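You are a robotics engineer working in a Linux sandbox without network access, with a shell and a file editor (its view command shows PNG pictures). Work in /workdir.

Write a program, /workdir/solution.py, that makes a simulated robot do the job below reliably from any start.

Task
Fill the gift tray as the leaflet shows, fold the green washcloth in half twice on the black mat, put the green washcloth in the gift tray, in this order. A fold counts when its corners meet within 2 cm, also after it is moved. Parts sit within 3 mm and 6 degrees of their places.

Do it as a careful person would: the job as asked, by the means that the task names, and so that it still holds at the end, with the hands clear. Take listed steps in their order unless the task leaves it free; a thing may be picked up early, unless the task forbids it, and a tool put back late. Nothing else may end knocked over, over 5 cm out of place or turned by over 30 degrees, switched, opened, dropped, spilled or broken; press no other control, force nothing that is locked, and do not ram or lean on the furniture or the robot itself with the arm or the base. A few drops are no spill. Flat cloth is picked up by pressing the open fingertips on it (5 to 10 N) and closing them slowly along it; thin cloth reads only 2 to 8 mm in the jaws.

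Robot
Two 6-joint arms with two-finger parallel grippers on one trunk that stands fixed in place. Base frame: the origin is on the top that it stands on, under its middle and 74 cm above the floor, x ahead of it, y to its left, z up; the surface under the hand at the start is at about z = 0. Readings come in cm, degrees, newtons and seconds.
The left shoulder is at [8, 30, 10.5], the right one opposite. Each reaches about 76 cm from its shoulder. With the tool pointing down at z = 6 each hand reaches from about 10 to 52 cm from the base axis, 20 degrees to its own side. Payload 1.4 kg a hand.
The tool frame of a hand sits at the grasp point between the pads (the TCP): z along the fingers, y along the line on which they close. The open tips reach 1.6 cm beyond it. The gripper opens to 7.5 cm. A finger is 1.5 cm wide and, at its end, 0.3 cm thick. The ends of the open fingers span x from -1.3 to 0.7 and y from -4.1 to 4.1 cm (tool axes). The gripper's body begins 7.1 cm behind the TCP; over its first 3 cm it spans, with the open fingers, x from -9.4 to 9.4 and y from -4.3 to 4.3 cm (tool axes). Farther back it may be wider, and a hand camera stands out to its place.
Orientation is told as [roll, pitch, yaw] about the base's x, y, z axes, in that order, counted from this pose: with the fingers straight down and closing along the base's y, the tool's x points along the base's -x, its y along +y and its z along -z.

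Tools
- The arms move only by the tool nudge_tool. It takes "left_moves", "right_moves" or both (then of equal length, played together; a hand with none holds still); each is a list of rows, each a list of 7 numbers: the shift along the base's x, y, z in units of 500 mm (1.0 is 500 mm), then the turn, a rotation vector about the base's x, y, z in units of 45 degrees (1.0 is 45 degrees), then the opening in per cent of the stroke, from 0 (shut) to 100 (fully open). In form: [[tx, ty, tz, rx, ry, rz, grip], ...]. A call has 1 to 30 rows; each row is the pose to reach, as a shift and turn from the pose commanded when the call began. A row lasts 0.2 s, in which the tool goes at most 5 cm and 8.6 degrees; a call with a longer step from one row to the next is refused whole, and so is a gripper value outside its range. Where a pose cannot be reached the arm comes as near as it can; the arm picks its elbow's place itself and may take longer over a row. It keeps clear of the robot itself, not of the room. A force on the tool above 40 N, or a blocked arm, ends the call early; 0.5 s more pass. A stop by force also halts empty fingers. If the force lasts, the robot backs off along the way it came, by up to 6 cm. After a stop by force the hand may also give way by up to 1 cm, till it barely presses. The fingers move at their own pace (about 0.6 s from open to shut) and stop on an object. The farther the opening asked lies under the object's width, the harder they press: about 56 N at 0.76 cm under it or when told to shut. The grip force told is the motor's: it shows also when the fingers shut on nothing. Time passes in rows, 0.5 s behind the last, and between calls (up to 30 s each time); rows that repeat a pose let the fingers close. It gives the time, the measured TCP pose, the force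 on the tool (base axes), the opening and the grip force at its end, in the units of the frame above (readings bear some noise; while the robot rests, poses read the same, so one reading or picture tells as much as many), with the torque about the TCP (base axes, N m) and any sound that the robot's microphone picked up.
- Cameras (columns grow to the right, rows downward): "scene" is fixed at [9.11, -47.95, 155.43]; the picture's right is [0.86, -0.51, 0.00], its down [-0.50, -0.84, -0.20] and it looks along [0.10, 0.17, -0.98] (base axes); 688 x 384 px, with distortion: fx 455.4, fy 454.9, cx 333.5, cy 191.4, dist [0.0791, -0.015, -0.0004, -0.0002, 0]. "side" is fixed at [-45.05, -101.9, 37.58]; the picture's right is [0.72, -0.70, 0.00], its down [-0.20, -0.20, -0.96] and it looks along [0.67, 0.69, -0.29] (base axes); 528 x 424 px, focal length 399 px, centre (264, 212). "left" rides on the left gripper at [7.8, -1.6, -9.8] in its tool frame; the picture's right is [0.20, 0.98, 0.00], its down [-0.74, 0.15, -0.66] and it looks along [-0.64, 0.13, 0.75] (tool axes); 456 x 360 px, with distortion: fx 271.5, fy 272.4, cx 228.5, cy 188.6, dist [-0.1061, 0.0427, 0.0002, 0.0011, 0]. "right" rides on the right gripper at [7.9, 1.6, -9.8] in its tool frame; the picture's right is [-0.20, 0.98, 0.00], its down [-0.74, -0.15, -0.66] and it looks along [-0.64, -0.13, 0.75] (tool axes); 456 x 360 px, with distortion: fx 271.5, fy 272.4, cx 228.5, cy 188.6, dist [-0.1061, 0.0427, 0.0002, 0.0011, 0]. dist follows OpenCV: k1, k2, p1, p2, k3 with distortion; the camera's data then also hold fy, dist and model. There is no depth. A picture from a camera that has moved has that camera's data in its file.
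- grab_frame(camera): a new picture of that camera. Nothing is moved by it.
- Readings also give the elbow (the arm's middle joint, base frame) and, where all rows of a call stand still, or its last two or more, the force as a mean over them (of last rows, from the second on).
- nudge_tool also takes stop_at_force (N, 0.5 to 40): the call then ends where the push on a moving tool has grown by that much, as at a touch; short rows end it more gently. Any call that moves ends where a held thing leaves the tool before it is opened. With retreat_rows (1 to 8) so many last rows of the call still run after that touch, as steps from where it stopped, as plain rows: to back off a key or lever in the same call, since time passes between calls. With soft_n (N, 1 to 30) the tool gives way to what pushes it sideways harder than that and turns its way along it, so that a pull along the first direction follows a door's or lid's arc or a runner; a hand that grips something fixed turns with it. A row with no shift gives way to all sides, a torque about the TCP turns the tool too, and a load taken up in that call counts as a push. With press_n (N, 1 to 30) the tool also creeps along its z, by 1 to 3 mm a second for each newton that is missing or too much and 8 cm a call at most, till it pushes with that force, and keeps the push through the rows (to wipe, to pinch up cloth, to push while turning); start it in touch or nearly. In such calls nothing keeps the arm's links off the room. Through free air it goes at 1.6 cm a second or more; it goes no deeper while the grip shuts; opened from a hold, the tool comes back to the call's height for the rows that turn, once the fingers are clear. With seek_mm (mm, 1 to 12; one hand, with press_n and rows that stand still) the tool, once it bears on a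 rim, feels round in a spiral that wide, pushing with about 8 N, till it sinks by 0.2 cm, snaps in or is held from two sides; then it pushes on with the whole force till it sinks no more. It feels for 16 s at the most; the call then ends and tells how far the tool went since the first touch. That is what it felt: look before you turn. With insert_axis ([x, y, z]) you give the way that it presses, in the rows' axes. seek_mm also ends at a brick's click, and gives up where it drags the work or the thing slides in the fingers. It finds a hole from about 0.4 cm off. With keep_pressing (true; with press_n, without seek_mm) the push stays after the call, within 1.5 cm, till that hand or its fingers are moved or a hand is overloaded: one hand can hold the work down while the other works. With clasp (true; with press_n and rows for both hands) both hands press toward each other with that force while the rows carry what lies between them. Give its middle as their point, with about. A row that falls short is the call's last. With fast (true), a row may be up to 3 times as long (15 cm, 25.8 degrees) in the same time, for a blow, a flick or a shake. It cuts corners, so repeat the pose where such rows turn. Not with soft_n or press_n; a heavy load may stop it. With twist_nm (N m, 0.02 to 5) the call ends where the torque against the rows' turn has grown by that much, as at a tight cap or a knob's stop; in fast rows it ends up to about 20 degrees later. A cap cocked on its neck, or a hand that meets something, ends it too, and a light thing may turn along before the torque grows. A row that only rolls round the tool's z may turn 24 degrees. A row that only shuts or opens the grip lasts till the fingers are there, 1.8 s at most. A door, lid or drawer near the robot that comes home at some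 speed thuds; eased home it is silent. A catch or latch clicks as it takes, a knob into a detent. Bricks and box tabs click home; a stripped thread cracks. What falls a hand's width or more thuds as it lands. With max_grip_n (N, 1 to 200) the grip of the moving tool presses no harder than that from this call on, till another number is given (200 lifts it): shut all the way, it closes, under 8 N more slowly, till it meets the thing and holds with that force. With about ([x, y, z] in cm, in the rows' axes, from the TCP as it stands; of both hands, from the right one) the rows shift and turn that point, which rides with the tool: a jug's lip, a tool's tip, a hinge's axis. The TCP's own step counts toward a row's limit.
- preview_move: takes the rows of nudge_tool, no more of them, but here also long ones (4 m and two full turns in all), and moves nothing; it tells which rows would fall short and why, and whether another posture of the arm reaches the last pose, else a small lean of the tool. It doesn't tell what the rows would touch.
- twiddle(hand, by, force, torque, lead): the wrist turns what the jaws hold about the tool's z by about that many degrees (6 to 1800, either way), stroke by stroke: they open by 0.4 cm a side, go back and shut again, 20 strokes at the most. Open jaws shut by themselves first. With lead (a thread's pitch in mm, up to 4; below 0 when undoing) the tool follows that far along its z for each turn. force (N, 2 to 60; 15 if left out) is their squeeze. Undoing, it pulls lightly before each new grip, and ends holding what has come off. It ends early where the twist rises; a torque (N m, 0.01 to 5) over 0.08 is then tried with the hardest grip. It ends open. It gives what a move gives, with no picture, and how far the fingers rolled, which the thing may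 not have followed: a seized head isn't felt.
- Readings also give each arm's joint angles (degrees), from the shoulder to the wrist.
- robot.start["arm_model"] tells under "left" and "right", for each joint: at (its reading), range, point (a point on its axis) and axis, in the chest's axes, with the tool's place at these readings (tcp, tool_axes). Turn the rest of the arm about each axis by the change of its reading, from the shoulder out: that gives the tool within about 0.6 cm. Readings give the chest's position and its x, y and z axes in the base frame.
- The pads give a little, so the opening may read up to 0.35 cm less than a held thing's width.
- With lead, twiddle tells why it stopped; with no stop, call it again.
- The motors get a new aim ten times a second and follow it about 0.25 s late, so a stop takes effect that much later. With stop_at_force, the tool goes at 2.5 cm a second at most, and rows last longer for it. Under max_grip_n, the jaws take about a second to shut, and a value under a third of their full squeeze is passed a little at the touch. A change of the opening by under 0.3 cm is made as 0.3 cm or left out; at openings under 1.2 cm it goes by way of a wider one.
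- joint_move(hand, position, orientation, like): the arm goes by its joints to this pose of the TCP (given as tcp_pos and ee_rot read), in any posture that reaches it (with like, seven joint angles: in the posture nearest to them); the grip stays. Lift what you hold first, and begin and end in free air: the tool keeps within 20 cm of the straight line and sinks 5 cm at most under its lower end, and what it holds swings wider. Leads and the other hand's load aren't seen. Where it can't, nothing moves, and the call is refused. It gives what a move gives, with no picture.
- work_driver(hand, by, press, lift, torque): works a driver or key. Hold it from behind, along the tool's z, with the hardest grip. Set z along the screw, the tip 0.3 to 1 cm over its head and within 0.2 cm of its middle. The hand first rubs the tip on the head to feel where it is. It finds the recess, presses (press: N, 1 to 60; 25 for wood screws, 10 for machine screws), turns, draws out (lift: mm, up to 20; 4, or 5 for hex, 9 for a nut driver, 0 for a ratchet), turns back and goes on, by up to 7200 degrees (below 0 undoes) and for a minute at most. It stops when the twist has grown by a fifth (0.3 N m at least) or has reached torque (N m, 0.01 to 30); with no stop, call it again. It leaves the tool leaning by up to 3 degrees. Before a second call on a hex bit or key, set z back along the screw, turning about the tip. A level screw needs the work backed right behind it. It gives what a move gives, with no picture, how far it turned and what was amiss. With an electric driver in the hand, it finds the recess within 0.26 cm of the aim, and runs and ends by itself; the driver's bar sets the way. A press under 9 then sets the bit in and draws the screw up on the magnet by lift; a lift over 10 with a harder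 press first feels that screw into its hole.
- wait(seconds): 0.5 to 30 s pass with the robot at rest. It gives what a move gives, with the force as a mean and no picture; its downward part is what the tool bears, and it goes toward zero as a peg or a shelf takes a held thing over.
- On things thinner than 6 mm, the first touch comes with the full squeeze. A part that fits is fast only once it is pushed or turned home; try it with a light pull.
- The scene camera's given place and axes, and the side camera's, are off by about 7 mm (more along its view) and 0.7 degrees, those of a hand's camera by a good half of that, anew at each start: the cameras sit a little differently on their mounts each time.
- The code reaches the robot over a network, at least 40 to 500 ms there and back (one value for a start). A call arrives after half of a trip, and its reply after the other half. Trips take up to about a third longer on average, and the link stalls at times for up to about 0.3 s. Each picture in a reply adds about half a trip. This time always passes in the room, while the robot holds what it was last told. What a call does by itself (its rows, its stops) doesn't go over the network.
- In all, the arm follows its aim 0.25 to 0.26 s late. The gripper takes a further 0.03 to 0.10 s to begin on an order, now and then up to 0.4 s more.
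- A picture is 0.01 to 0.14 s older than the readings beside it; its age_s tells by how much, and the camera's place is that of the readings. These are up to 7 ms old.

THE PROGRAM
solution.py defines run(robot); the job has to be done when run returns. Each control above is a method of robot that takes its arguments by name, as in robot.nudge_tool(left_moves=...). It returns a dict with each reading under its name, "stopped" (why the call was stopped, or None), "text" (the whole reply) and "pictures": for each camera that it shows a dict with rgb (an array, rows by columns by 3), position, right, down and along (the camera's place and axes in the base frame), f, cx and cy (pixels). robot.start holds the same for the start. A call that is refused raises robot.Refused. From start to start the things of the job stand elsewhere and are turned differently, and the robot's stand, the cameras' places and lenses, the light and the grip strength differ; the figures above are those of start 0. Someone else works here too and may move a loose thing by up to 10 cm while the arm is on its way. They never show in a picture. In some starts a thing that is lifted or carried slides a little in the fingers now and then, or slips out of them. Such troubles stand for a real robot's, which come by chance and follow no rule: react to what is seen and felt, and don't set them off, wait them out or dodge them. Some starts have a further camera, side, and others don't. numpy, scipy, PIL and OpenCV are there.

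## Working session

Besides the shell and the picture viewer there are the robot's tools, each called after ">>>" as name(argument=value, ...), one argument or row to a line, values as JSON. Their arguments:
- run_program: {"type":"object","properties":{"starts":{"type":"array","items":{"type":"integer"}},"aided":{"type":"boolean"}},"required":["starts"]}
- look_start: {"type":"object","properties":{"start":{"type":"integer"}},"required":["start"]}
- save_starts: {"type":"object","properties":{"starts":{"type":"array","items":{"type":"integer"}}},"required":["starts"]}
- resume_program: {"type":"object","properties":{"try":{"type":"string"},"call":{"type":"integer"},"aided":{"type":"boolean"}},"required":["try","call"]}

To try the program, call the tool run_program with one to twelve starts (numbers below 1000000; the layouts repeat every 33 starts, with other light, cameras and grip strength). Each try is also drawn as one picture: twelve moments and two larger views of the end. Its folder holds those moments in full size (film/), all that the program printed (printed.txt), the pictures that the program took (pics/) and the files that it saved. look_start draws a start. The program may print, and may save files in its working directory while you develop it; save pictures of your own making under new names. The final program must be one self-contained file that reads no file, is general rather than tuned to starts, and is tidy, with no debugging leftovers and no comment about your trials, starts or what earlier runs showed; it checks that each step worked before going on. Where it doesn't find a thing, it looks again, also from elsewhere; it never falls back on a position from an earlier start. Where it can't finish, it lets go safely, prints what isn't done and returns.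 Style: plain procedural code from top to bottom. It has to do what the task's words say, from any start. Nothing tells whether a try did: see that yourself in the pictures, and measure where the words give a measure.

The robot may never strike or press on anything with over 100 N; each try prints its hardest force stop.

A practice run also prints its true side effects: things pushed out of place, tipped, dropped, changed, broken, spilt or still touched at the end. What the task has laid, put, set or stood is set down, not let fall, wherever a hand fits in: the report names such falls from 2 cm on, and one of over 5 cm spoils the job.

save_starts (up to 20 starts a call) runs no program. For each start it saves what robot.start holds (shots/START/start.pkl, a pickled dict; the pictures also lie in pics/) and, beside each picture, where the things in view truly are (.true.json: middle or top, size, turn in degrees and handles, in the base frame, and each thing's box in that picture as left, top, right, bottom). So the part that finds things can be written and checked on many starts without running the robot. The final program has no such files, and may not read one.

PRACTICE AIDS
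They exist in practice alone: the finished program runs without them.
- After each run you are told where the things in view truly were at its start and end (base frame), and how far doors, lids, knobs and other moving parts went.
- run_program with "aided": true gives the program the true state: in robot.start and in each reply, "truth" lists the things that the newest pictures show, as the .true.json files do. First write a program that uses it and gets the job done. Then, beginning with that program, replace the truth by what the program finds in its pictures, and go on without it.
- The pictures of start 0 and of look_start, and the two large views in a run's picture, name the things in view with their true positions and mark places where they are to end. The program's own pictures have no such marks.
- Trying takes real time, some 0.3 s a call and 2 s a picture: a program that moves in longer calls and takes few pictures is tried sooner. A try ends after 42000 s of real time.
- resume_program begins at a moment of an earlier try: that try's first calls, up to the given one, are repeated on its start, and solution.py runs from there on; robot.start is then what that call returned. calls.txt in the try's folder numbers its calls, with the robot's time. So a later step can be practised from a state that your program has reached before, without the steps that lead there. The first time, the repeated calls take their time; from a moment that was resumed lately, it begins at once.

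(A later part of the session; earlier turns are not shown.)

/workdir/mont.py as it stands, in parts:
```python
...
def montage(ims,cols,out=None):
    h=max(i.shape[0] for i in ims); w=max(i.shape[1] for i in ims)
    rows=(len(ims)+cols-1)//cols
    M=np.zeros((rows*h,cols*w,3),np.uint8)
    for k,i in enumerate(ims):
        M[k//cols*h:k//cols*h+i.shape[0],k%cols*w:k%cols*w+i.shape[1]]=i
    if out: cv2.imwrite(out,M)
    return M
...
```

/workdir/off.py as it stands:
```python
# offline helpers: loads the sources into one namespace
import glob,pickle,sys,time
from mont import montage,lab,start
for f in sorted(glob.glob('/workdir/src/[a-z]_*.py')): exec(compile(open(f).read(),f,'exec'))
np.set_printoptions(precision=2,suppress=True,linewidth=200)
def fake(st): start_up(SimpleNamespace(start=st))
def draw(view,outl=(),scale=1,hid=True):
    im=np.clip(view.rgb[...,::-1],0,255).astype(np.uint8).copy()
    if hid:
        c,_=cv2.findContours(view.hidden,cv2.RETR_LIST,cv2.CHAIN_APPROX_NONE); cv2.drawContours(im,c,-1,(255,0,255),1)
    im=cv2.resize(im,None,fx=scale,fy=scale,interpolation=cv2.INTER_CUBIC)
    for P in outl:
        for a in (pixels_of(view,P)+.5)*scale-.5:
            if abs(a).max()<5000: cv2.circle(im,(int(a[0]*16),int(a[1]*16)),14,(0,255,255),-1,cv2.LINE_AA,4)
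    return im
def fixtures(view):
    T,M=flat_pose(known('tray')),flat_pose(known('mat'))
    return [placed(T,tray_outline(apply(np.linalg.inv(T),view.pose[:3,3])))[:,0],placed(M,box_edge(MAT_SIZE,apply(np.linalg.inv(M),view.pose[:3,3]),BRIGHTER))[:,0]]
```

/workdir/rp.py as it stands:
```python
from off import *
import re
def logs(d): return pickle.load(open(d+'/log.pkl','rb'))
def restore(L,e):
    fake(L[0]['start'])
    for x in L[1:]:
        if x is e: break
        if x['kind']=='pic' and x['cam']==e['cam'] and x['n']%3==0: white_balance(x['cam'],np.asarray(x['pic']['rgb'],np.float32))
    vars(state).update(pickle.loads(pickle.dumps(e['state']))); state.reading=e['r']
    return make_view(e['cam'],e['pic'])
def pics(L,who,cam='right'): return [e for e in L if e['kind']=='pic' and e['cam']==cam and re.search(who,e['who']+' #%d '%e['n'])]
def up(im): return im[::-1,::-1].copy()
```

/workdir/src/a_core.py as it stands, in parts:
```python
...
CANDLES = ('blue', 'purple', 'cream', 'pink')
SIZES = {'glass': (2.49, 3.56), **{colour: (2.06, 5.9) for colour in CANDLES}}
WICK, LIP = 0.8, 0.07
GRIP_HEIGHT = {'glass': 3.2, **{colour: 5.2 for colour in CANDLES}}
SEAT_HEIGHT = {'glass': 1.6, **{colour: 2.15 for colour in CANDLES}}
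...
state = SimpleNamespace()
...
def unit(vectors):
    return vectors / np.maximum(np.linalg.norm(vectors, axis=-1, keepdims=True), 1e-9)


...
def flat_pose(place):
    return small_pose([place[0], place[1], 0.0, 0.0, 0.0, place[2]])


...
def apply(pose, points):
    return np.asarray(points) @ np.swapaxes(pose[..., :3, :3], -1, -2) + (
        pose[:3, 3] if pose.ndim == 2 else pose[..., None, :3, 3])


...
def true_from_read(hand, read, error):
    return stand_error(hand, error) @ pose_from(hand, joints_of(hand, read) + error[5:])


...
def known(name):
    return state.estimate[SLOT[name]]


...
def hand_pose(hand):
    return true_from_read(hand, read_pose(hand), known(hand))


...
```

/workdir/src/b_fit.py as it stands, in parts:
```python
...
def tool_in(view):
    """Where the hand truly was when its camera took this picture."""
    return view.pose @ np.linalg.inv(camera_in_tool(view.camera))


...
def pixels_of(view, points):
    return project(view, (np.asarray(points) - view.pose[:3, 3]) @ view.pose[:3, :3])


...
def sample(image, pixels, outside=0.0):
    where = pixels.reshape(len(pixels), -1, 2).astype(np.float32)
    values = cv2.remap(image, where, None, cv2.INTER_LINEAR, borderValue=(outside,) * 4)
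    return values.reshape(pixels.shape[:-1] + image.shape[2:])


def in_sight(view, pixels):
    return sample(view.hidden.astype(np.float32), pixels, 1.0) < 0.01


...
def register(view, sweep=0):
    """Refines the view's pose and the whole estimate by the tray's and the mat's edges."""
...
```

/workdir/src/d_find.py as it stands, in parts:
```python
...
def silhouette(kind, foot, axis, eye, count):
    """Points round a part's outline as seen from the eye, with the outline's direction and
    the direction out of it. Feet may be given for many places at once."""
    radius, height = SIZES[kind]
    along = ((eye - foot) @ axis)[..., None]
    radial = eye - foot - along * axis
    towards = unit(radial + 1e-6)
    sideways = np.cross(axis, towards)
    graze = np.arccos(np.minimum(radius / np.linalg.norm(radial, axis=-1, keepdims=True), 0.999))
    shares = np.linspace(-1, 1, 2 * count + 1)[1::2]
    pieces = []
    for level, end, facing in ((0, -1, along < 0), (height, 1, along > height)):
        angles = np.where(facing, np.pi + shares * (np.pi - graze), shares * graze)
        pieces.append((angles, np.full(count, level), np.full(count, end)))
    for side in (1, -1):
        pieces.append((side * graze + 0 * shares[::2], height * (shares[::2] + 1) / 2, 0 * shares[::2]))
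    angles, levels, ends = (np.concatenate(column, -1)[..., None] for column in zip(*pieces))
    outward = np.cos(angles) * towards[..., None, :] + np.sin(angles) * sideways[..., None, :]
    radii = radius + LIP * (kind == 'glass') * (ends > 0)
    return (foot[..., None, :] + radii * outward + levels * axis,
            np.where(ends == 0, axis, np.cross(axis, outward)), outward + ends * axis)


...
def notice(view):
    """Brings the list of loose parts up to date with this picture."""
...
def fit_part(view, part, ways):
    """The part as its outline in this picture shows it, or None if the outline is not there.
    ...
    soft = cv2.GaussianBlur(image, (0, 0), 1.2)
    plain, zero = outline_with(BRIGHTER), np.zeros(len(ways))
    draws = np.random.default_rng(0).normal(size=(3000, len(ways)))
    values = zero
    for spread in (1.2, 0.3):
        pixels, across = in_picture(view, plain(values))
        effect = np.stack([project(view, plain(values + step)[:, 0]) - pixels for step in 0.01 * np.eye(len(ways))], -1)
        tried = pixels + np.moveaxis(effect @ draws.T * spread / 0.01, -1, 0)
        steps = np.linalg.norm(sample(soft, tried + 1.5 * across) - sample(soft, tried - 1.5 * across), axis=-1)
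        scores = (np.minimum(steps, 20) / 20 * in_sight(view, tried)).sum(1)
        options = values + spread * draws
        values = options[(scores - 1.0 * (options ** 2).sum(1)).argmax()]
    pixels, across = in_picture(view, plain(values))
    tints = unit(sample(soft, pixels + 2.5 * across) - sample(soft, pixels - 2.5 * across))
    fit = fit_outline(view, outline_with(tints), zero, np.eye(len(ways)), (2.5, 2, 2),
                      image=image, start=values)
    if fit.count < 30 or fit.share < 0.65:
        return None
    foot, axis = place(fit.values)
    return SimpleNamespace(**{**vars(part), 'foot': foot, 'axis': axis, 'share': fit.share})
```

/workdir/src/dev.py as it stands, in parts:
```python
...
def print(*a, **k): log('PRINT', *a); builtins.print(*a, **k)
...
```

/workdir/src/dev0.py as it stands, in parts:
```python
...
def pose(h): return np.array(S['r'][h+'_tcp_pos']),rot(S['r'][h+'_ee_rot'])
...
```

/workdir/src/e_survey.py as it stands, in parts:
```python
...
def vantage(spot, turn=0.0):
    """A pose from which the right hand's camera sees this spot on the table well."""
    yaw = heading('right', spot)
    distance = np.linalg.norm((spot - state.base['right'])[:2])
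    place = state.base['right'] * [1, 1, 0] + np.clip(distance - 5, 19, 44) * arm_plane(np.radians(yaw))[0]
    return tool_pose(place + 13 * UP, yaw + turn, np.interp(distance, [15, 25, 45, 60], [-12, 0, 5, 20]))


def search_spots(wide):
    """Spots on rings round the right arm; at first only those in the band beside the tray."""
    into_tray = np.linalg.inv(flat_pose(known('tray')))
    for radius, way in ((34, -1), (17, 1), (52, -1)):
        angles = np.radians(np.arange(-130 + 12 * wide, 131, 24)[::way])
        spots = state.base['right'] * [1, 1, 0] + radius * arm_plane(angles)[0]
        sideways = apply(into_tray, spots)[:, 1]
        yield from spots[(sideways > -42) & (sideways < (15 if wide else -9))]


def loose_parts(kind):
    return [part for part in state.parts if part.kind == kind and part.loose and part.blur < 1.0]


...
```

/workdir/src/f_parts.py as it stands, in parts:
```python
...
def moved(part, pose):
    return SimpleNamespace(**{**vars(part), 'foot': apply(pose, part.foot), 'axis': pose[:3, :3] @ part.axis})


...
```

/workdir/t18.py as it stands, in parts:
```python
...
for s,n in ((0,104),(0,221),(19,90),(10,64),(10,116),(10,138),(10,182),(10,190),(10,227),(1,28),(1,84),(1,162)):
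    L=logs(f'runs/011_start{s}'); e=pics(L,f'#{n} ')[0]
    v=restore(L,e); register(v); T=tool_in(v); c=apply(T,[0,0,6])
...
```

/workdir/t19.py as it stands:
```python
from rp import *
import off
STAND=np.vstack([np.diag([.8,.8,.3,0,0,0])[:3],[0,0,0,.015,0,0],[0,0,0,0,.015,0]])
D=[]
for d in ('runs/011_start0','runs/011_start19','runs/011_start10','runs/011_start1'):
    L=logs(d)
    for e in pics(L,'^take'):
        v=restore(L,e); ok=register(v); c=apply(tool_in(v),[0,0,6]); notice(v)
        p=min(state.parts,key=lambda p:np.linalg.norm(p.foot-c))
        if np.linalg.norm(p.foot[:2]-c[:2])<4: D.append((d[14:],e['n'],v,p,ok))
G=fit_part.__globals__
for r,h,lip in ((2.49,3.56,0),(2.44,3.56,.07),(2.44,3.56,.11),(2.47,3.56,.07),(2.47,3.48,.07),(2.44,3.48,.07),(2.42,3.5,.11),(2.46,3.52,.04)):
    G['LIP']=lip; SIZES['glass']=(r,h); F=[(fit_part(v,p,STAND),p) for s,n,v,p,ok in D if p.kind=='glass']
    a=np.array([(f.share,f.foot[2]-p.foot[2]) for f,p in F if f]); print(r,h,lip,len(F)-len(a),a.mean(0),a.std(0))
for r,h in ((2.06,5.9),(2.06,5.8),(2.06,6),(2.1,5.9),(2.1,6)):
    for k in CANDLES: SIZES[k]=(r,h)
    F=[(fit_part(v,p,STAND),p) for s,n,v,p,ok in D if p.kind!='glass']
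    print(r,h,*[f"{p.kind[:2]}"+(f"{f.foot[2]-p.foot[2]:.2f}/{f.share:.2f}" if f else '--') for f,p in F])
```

View /workdir/v/a.png

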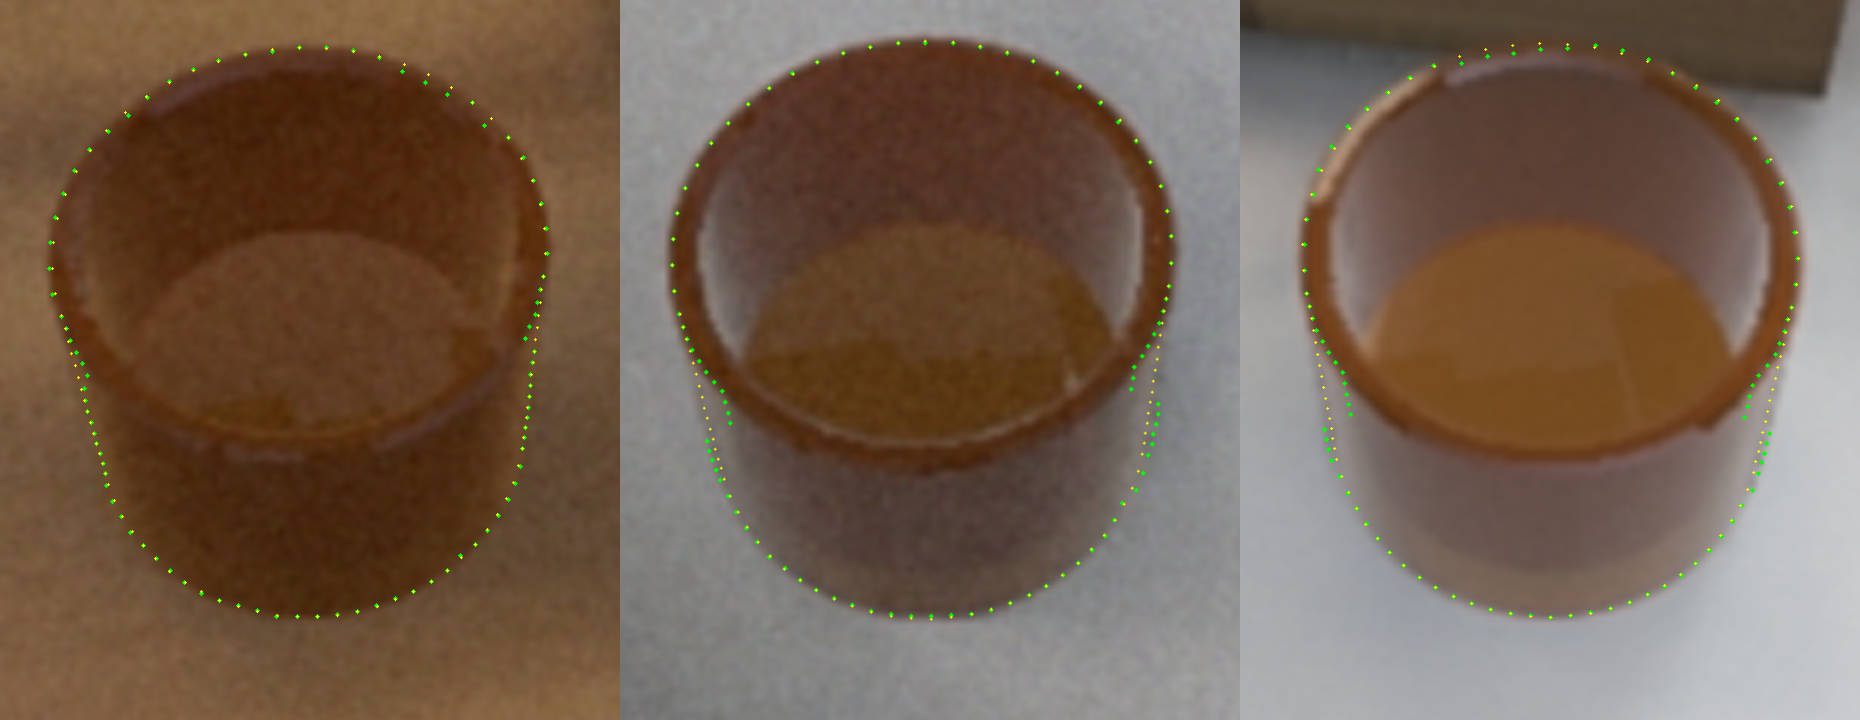

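```bash
cd /workdir && python3 - <<'E'
def sub(f,a,b):
    s=open(f).read(); assert a in s,(f,a); open(f,'w').write(s.replace(a,b))
sub('src/a_core.py',"WICK, LIP = 0.8, 0.07\n","WICK, ROUNDING = 0.8, 0.05\n")
sub('src/a_core.py',"SIZES = {'glass': (2.49, 3.56), **{colour: (2.06, 5.9)","SIZES = {'glass': (2.5, 3.5), **{colour: (2.07, 5.95)")
sub('src/d_find.py',"    radii = radius + LIP * (kind == 'glass') * (ends > 0)\n","    radii = radius - ROUNDING * (kind == 'glass') * (ends > 0)\n")
sub('src/d_find.py',"height * (shares[::2] + 1) / 2, 0 * shares[::2]))","wall * (shares[::2] + 1) / 2, 0 * shares[::2]))")
sub('src/d_find.py',"    pieces = []\n    for level, end","    pieces, wall = [], height * (0.35 if kind == 'glass' else 1.0)\n    for level, end")
E
cat > t21.py <<'E'
exec(open('t19.py').read().split('for r,h,lip')[0])
for r,h,lip in ((2.5,3.5,.05),(2.5,3.5,.03),(2.5,3.55,.05),(2.5,3.45,.05),(2.5,3.5,.07)):
    G['ROUNDING']=lip; SIZES['glass']=(r,h); F=[(fit_part(v,p,STAND),p) for s,n,v,p,ok in D if p.kind=='glass']
    a=np.array([(f.share,f.foot[2]-p.foot[2]) for f,p in F if f]); print(r,h,lip,len(F)-len(a),a.mean(0),a.std(0))
G['ROUNDING']=.05; SIZES['glass']=(2.5,3.5)
HELD=np.diag([.3,.04,.35,.012,.07,0])[:5]
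for d in ('runs/011_start0','runs/011_start1','runs/011_start10'):
    L=logs(d); P=pics(L,'take|see_held'); last=None
    for e in P:
        v=restore(L,e)
        if 'take' in e['who']:
            register(v); c=apply(tool_in(v),[0,0,6]); notice(v); p=min(state.parts,key=lambda p:np.linalg.norm(p.foot-c)); f=fit_part(v,p,STAND); new=True; v0=v; n0=e['n']; continue
        if new:
            g=[x for x in L if x['kind']=='move' and x['n']>n0 and 'max_grip_n' in x['args']][0]; r=state.reading
            state.reading=[x for x in L if x['kind']=='move' and x['n']==g['n']-1][0]['r']; T=tool_in(v0)@np.linalg.inv(true_from_read('right',v0.read,known('right')))@hand_pose('right'); state.reading=r
            held=moved(f or p,np.linalg.inv(T)); print(); print(d[14:],held.kind,held.foot,'%.1f'%(held.axis[0]*57.3),end=' :'); held.foot[1]=0; held.axis=unit(held.axis*[1,0,1]); new=False
        T=tool_in(v); W=np.hstack([HELD[:,:3]@T[:3,:3].T,HELD[:,3:]@T[:3,:3].T]); s=fit_part(v,moved(held,T),W)
        if s is None: print(' --',end=''); continue
        s=moved(s,np.linalg.inv(T)); print(' (%.2f %.2f %.2f %.0f %.1f)'%(*(s.foot-held.foot),(s.axis[0]-held.axis[0])*57.3,s.share),end='')
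E
python3 t21.py
```

```text
2.5 3.5 0.05 3 [0.94 0.03] [0.06 0.1 ]
2.5 3.5 0.03 3 [ 0.93 -0.02] [0.07 0.11]
2.5 3.55 0.05 3 [ 0.93 -0.04] [0.07 0.1 ]
2.5 3.45 0.05 3 [0.94 0.09] [0.06 0.11]
2.5 3.5 0.07 3 [0.94 0.07] [0.06 0.1 ]

0 glass [0.1  0.09 2.84] -4.5 : (0.13 -0.06 -0.08 0 0.9) (0.17 -0.05 -0.12 -1 0.8) (0.21 -0.05 -0.15 -2 0.9)
0 glass [ 1.31 -0.05  2.81] -24.1 : (0.24 -0.05 0.17 3 0.9) (0.30 -0.05 0.10 2 1.0) (0.31 -0.05 0.08 2 0.9) (0.40 -0.05 0.02 -0 1.0) (0.44 -0.04 -0.02 -1 1.0)
0 glass [ 0.39 -0.16  3.13] -5.2 : (-0.03 -0.03 -0.20 -1 0.8) (-0.04 -0.04 -0.01 -3 0.7) (-0.06 -0.05 -0.04 -2 0.7) (-0.08 -0.04 0.10 -4 0.8) (-0.11 -0.04 0.03 -1 0.8)
0 glass [1.22 0.06 2.75] -27.6 : (0.38 -0.02 -0.01 1 0.9) (0.40 -0.03 -0.03 1 0.9) (0.42 -0.03 -0.10 1 0.9) (0.39 -0.03 -0.06 2 0.9)
0 glass [0.29 0.   2.93] -4.9 : (-0.02 -0.02 -0.22 -1 0.9) (-0.01 -0.03 -0.05 -4 0.8) (-0.00 -0.03 -0.08 -3 0.8) (-0.02 -0.03 -0.03 -4 0.8) (-0.00 -0.03 -0.07 -4 0.8)
0 glass [0.23 0.03 2.84] -4.6 : (0.08 -0.03 0.03 -0 0.7) (0.06 -0.04 0.23 -2 0.8) (0.13 -0.05 0.18 -4 0.8) (0.10 -0.05 0.16 -3 0.7) (0.07 -0.04 0.21 -3 0.8)
0 blue [0.66 0.29 4.38] -4.0 : (0.05 -0.03 -0.49 -0 1.0) (0.07 -0.04 -0.51 -0 1.0) (0.07 -0.04 -0.52 -0 1.0) (0.07 -0.04 -0.52 -0 0.9)
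0 purple [0.46 0.04 4.39] -3.9 : (0.24 -0.02 -0.21 -0 1.0) (0.25 -0.03 -0.23 -0 1.0) (0.26 -0.03 -0.25 -0 1.0)
0 cream [0.63 0.01 4.59] -4.8 : (0.11 -0.03 -0.20 -1 1.0) (0.12 -0.03 -0.25 0 0.9) (0.12 -0.04 -0.23 0 0.9) (0.11 -0.04 -0.24 0 0.9) (0.11 -0.04 -0.23 0 0.9)
0 pink [1.41 0.1  4.47] -12.4 : (0.18 -0.05 -0.22 -0 1.0) (0.20 -0.06 -0.25 -1 1.0) (0.23 -0.05 -0.30 -1 1.0) (0.20 -0.05 -0.26 -1 1.0) (0.21 -0.07 -0.27 -1 0.9)
1 glass [-0.65 -0.14  3.55] -5.2 : -- (0.95 -0.06 -0.81 -2 0.9) (0.93 -0.05 -0.78 -3 0.9) (0.93 -0.02 -0.79 -2 0.9) (0.97 -0.02 -0.81 -4 0.9)
1 glass [-0.14 -0.01  3.39] -9.0 : (0.58 -0.05 -0.35 -5 0.7) (0.63 -0.03 -0.40 -6 0.7) (0.64 -0.04 -0.40 -6 0.8) (0.57 -0.05 -0.33 -4 0.7) (0.54 -0.04 -0.30 -4 0.7)
1 glass [1.82 0.09 2.7 ] -30.8 : (0.07 -0.03 -0.28 0 0.9) (0.08 -0.04 -0.29 0 0.9) (0.09 -0.04 -0.32 0 0.9)
1 glass [0.26 0.   2.92] -4.8 : (0.07 -0.03 0.16 -6 0.8) (0.04 -0.03 0.21 -5 0.7) (0.07 -0.02 0.17 -5 0.8)
1 glass [ 0.78 -0.01  2.88] -12.9 : (-0.10 -0.04 0.01 -1 0.8) (0.01 -0.03 -0.14 -4 0.7) (0.08 0.00 -0.22 -5 0.7) (0.08 -0.03 -0.26 -5 0.8) (-0.00 -0.04 -0.16 -4 0.7)
1 blue [ 0.88 -0.16  4.42] -8.7 : (0.22 -0.02 0.18 -1 1.0) (0.24 -0.03 0.14 -1 1.0) (0.24 -0.03 0.12 -0 0.9)
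1 purple [ 0.85 -0.07  4.26] -8.3 : (0.23 -0.02 -0.39 -1 1.0) (0.24 -0.04 -0.42 -1 0.9) (0.25 -0.05 -0.42 -1 0.9) (0.24 -0.04 -0.42 -1 0.9)
1 cream [ 1.5  -0.03  4.14] -16.6 : (0.16 -0.01 -0.27 -1 0.9) (0.17 -0.02 -0.28 -2 0.9) (0.17 -0.02 -0.29 -2 0.9)
1 pink [ 0.57 -0.    4.55] -4.7 : (0.04 -0.01 -0.29 -0 1.0) (0.04 -0.04 -0.31 1 0.9) (0.05 -0.02 -0.33 1 0.9) (0.04 -0.02 -0.33 1 0.9) (0.04 -0.02 -0.32 1 0.9)
10 glass [0.72 0.07 3.12] -12.7 : (-0.06 -0.05 -0.34 -1 1.0) (-0.09 -0.05 -0.32 0 0.9) (-0.09 -0.05 -0.32 0 0.9) (-0.05 -0.03 -0.36 -1 0.8) (-0.08 -0.04 -0.32 0 0.9)
10 glass [ 0.37 -0.    2.79] -4.7 : (-0.08 -0.05 -0.23 -1 0.9) (-0.07 -0.06 0.02 -5 0.8) (-0.08 -0.05 -0.25 -1 0.9) (-0.09 -0.05 -0.25 -0 0.9) (-0.08 -0.06 -0.17 -2 0.8)
10 glass [-0.19  0.16  2.96] -4.9 : (0.49 -0.07 0.04 -6 0.8) (0.51 -0.05 0.01 -6 0.8) (0.56 -0.06 -0.04 -7 0.9) (0.53 -0.05 -0.00 -7 0.8) (0.53 -0.05 -0.02 -7 0.8)
10 glass [0.3  0.08 2.79] -4.6 : (0.04 -0.05 -0.05 -1 0.9) (0.03 -0.05 -0.06 -0 0.9) (0.05 -0.05 -0.05 -2 0.9) (0.06 -0.05 -0.06 -3 0.9) (0.04 -0.04 -0.09 -1 0.9)
10 blue [1.12 0.21 4.09] -8.3 : (-0.02 -0.03 -0.55 -0 1.0) (-0.02 -0.04 -0.55 -0 1.0) (-0.01 -0.04 -0.55 -1 1.0) (-0.02 -0.04 -0.54 -1 1.0)
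10 purple [6.97 0.89 0.43] -43.3 : -- -- -- -- --
10 purple [0.69 0.01 4.41] -4.3 : (-0.01 -0.04 -0.16 -0 1.0) (0.00 -0.04 -0.20 0 1.0) (0.01 -0.04 -0.22 0 1.0)
10 cream [0.52 0.06 4.62] -4.9 : (-0.04 -0.04 -0.24 1 1.0) (-0.03 -0.04 -0.29 1 0.9) (-0.03 -0.04 -0.29 1 1.0)
10 pink [1.37 0.04 4.34] -12.2 : (0.02 -0.02 -0.45 -0 1.0) (0.03 -0.03 -0.46 -1 0.9) (0.03 -0.03 -0.46 -1 0.9) (0.04 -0.03 -0.50 -0 0.9)
```

```bash
cd /workdir && cat > t22.py <<'E'
exec(open('t19.py').read().split('for r,h,lip')[0])
ims=[]
fo=G['fit_outline']; last=[]
def spy(view,of,*a,**k):
    f=fo(view,of,*a,**k); last[:]=[apply(view.pose,of(f.values)[:,0]),f]; return f
G['fit_outline']=spy
for s,n,v,p,ok in D:
    if not fit_part(v,p,STAND): print(s,n,p.foot,p.score,last[1].values,last[1].share); ims.append(lab(up(draw(v,[last[0]],1)),f'{s} {n}'))
montage(ims,4,'v/a.png')
E
python3 t22.py
```

```text
10 116 [ 31.33 -51.42   0.  ] 0.7697446 [ 0.12 -0.34 -2.77 -0.28  0.  ] 0.5222222222222223
10 180 [ 61.5  -54.75   0.  ] 0.58219546 [ 0.85 -1.19 -0.24 -0.01  0.06] 0.18888888888888888
1 28 [  4.5  -64.75   0.  ] 0.83659875 [ 0.1   0.03 -1.3  -0.02  0.22] 0.5333333333333333
1 49 [ 18.88 -62.5    0.  ] 0.8618892 [-0.09 -0.05 -2.07 -0.2  -0.05] 0.4
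```

View /workdir/v/a.png

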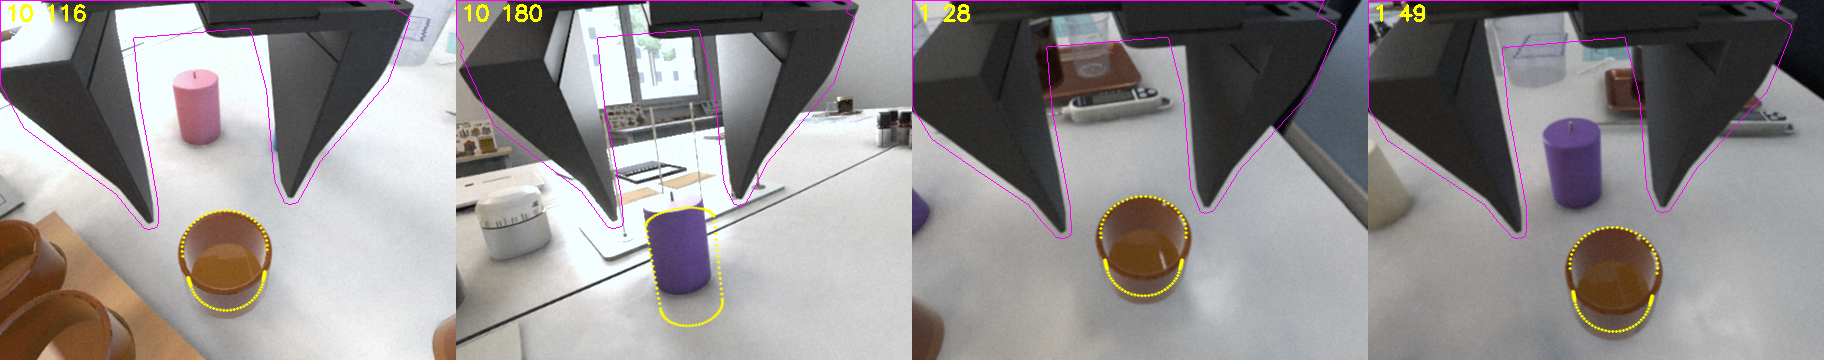

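```bash
cd /workdir && python3 - <<'E'
def sub(f,a,b):
    s=open(f).read(); assert a in s,(f,a); open(f,'w').write(s.replace(a,b))
sub('src/d_find.py','''        steps = np.linalg.norm(sample(soft, tried + 1.5 * across) - sample(soft, tried - 1.5 * across), axis=-1)
        scores = (np.minimum(steps, 20) / 20 * in_sight(view, tried)).sum(1)
''','''        steps = sample(soft, tried + 1.5 * across) - sample(soft, tried - 1.5 * across)
        counts = in_sight(view, tried) & ((steps[..., 1] < 0) | (part.kind != 'glass'))
        scores = (np.minimum(np.linalg.norm(steps, axis=-1) / 15, 1) * counts).sum(1)
''')
sub('src/d_find.py','(scores - 1.0 * (options ** 2).sum(1))','(scores - (options ** 2).sum(1))')
sub('src/e_survey.py','((34, -1), (17, 1), (52, -1))','((34, -1), (17, 1), (50, -1), (62, 1))')
sub('src/e_survey.py','np.clip(distance - 5, 19, 44)','np.clip(distance - 5, 19, 50)')
sub('src/e_survey.py','np.arange(-130 + 12 * wide, 131, 24)[::way])','np.arange(-130 + 9 * wide, 131, min(24, 900 / radius))[::way])')
E
python3 t22.py; cat > t23.py <<'E'
from rp import *
for d in sys.argv[1:]:
    L=logs(d); parts=[]; o=[]; T={}
    for e in L:
        if e['kind']=='pic' and 'take' in e['who']: break
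        for t in (e.get('truth') or []):
            if 'votive' in t['name']: T[tuple(t['centre'][:2])]=t['name'].split()[0].replace('votive','glass')
    for e in pics(L,'search<fill'):
        v=restore(L,e); state.parts=parts; register(v); notice(v); parts=state.parts
        o.append(str(sum(min(len(loose_parts(k)),4 if k=='glass' else 1) for k in SIZES)))
    G=flat_pose([28.8,-32+30*(int(d.split('start')[1])%33 in(13,19,24)),0])@np.linalg.inv(flat_pose(known('tray')))
    print(d,' '.join(o)); print('   ',*[f"{p.kind[:2]} s{p.score:.2f} b{p.blur:.1f} e{min([np.hypot(*(apply(G,p.foot)[:2]-c)) for c,k in T.items() if k==p.kind],default=99):.1f}," for p in parts])
E
python3 t23.py runs/011_start*; grep -B1 press_n runs/011_start1/out.txt | head -0; grep -E "^#.* t=" runs/011_start1/out.txt | grep -B1 press_n | cut -c1-190 | head -12
```

```text
10 180 [ 61.5  -54.75   0.  ] 0.58219546 [ 0.24 -0.94  0.27  0.02  0.07] 0.2
1 28 [  4.5  -64.75   0.  ] 0.83659875 [ 0.11  0.08 -1.14 -0.04  0.22] 0.4666666666666667
runs/011_start0 2 3 5 5 5 5 6 6 6 7 7 7 7 7 7 7 7 7 7 7 7 7 7 7 7 7 7 8
    gl s0.91 b0.8 e0.7, gl s0.89 b0.5 e0.4, pu s0.90 b0.4 e0.4, pi s0.91 b0.6 e0.5, gl s0.64 b1.3 e34.5, bl s0.91 b0.7 e0.5, cr s0.91 b0.5 e0.5, gl s0.80 b0.4 e0.2, gl s0.86 b0.7 e0.3, gl s0.64 b1.3 e39.5,
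runs/011_start1 5 7 7 7 7 7 7 7 7 8
    gl s0.91 b0.8 e0.9, gl s0.80 b0.5 e0.7, gl s0.88 b0.5 e1.0, bl s0.91 b0.5 e0.4, pu s0.88 b0.8 e1.0, pi s0.89 b0.5 e0.4, gl s0.89 b0.5 e0.9, cr s0.90 b0.7 e0.3,
runs/011_start10 5 6 6 6 6 6 7 7 7 7 7 7 7 7 7 7 7 7 7 7 6 6 6 6 6 6 8
    gl s0.91 b0.6 e0.6, gl s0.83 b0.4 e0.4, gl s0.90 b0.5 e0.9, gl s0.89 b0.5 e0.5, pi s0.91 b0.7 e0.4, bl s0.91 b0.6 e0.2, cr s0.80 b0.4 e0.4, pu s0.73 b1.0 e0.2, gl s0.60 b1.3 e23.0, pi s0.89 b1.4 e0.8,
runs/011_start19 3 3 3 4 5 6 7 7 7 7 7 7 7 7 7 7 7 7 7 7 7 7 8
    gl s0.83 b0.4 e0.6, gl s0.80 b0.5 e0.6, cr s0.85 b0.5 e0.4, cr s0.56 b0.5 e50.6, cr s0.76 b0.9 e55.6, pi s0.91 b0.4 e0.1, gl s0.81 b0.5 e0.5, pu s0.90 b0.4 e0.1, gl s0.81 b0.4 e0.4, gl s0.56 b0.7 e32.0, bl s0.91 b0.5 e0.2,
#42 t=55.6 1r 4s  | r [38.84, -42.36, 5.74] [2.6, -0.2, -0.4] F[4.6, -2.9, 0.9] g4.92  
#43 t=58.6 12r 14s {'press_n': 5, 'insert_axis': [0, 0, -1]} | r [38.78, -42.34, 5.62] [2.6, -0.3, -0.4] F[4.9, -2.4, 6.0] g4.92  
#44 t=75.3 12r 71s {'press_n': 5, 'insert_axis': [0, 0, -1], 'seek_mm': 4} | r [38.71, -42.66, 5.58] [2.6, -0.7, -1.5] F[-1.4, 1.7, 6.8] g4.92  
--
#60 t=99.2 1r 5s  | r [32.34, -42.02, 7.52] [0.6, -4.6, -0.2] F[-1.3, -0.1, -0.1] g4.88  
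#62 t=102.4 11r 14s {'press_n': 5, 'insert_axis': [0, 0, -1]} | r [32.2, -42.03, 4.73] [0.6, -4.3, -0.3] F[-0.6, -0.6, 0.4] g4.88  
--
#77 t=128.0 1r 4s  | r [29.28, -31.52, 3.68] [1.7, -28.3, -15.0] F[-5.0, 3.6, -4.0] g4.83  
#79 t=130.1 6r 9s {'press_n': 5, 'insert_axis': [0, 0, -1]} | r [29.53, -31.58, 3.47] [1.8, -28.8, -15.0] F[-1.4, 0.8, 6.1] g4.83  
--
#92 t=146.7 1r 5s  | r [26.4, -41.93, 7.11] [-1.7, -2.8, -0.1] F[-2.9, -0.3, -1.1] g4.92  
#94 t=149.9 11r 15s {'press_n': 5, 'insert_axis': [0, 0, -1]} | r [26.25, -41.88, 4.52] [-1.9, -2.3, -0.2] F[0.2, -0.1, 5.1] g4.92  
```

```bash
cd /workdir && cat > t24.py <<'E'
from rp import *
R=[];P=[]
for d in sys.argv[1:]:
    L=logs(d); last=None
    for e in L:
        if e['kind']!='move': continue
        if last and 'right_moves' in e['args']:
            row=np.array(e['args']['right_moves'][-1]); act=np.array(e['r']['right_tcp_pos'])-last['right_tcp_pos']
            if 'press_n' in e['args'] and 'seek_mm' not in e['args']: P.append(np.r_[act,len(e['args']['right_moves']),e['r']['right_force'][2]])
            elif len(e['args'])==1 and 0<np.linalg.norm(row[:3]*50)<2 and row[6]==0: R.append(np.r_[row[:3]*50,act,np.linalg.norm(row[3:6])*45])
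        last=e['r']
R=np.array(R); P=np.array(P)
for name,m in (('flat',abs(R[:,2])<.4),('down',R[:,2]<-.8)):
    print(name,m.sum(),'err mean',(R[m,3:6]-R[m,:3]).mean(0),'sd',(R[m,3:6]-R[m,:3]).std(0))
m=(abs(R[:,2])<.4)&(R[:,6]<2); print(R[m][:14,[0,3,1,4,2,5]])
m=P[:,2]<-1.2; print('press',m.sum(),P[m].mean(0),P[m].std(0)); print(P[m][:30].T)
E
python3 t24.py runs/011_start*
```

```text
flat 66 err mean [ 0.02  0.01 -0.02] sd [0.08 0.08 0.14]
down 27 err mean [-0.03  0.03 -0.01] sd [0.07 0.07 0.11]
[[-0.05 -0.07 -0.11 -0.1   0.18  0.1 ]
 [ 0.04  0.17 -0.07  0.06 -0.26 -0.15]
 [-0.03  0.1   0.08 -0.01 -0.01  0.02]
 [-0.14 -0.15  0.11  0.12 -0.06 -0.08]
 [-0.16 -0.16 -0.2  -0.2  -0.09 -0.22]
 [ 0.18  0.14  0.04 -0.02  0.25  0.22]
 [ 0.    0.   -0.02 -0.06 -0.07 -0.09]
 [-0.03  0.07 -0.03  0.01 -0.06 -0.01]
 [ 0.28  0.51 -0.27 -0.39  0.18  0.26]
 [ 0.33  0.24 -0.05  0.02  0.27 -0.03]
 [-0.07 -0.01 -0.06 -0.03 -0.05  0.  ]
 [-0.09 -0.14  0.11  0.05 -0.24 -0.19]
 [ 0.45  0.55 -0.04 -0.12  0.16  0.19]
 [-0.16 -0.14  0.04  0.   -0.01 -0.01]]
press 21 [ 0.04 -0.03 -2.52 14.19  5.77] [0.13 0.07 0.6  3.02 1.57]
[[ 0.1   0.16 -0.05 -0.04  0.18  0.17 -0.04 -0.05 -0.14 -0.15  0.06  0.18  0.23 -0.09 -0.19  0.05  0.03 -0.03  0.17  0.23  0.15]
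 [-0.12 -0.11  0.02  0.03 -0.05 -0.05 -0.08 -0.1  -0.01  0.05 -0.03 -0.06 -0.19  0.01  0.05 -0.03 -0.01  0.13 -0.08  0.05 -0.14]
 [-1.86 -1.87 -1.71 -2.11 -2.61 -2.68 -3.36 -3.58 -2.79 -2.59 -3.11 -2.69 -3.03 -2.53 -1.49 -2.31 -2.23 -1.38 -2.91 -3.2  -2.79]
 [11.   11.   11.   11.   17.   17.   17.   17.   11.   11.   17.   17.   16.   17.   12.   10.    9.   17.   16.   17.   16.  ]
 [ 6.3   4.1   5.8   6.4   6.6   4.9   6.8   6.3   0.4   5.1   6.4   7.2   6.5   7.3   4.8   4.2   5.    7.9   5.8   6.1   7.2 ]]
```

```bash
cd /workdir && python3 - <<'E'
from rp import *
ims=[]
for s,ks in ((0,(0,1,2,3,8,9,10,11)),(19,(5,6,9,10)),(10,(8,9,10,20))):
    L=logs(f'runs/011_start{s}'); parts=[]
    for i,e in enumerate(pics(L,'search<fill')):
        v=restore(L,e); state.parts=parts; register(v); notice(v); parts=state.parts
        if i in ks:
            im=up(draw(v,[silhouette(p.kind,p.foot,p.axis,v.pose[:3,3],14)[0] for p in state.parts]))
            for p in parts:
                q=pixels_of(v,p.foot); cv2.putText(im,f'{p.kind[:2]}{p.blur:.1f}',(int(440-q[0]),int(385-q[1])),0,.5,(0,0,255),2)
            ims.append(lab(im,f'{s} {i}'))
montage(ims,4,'v/a.png')
E
```

```text
(no output)
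```

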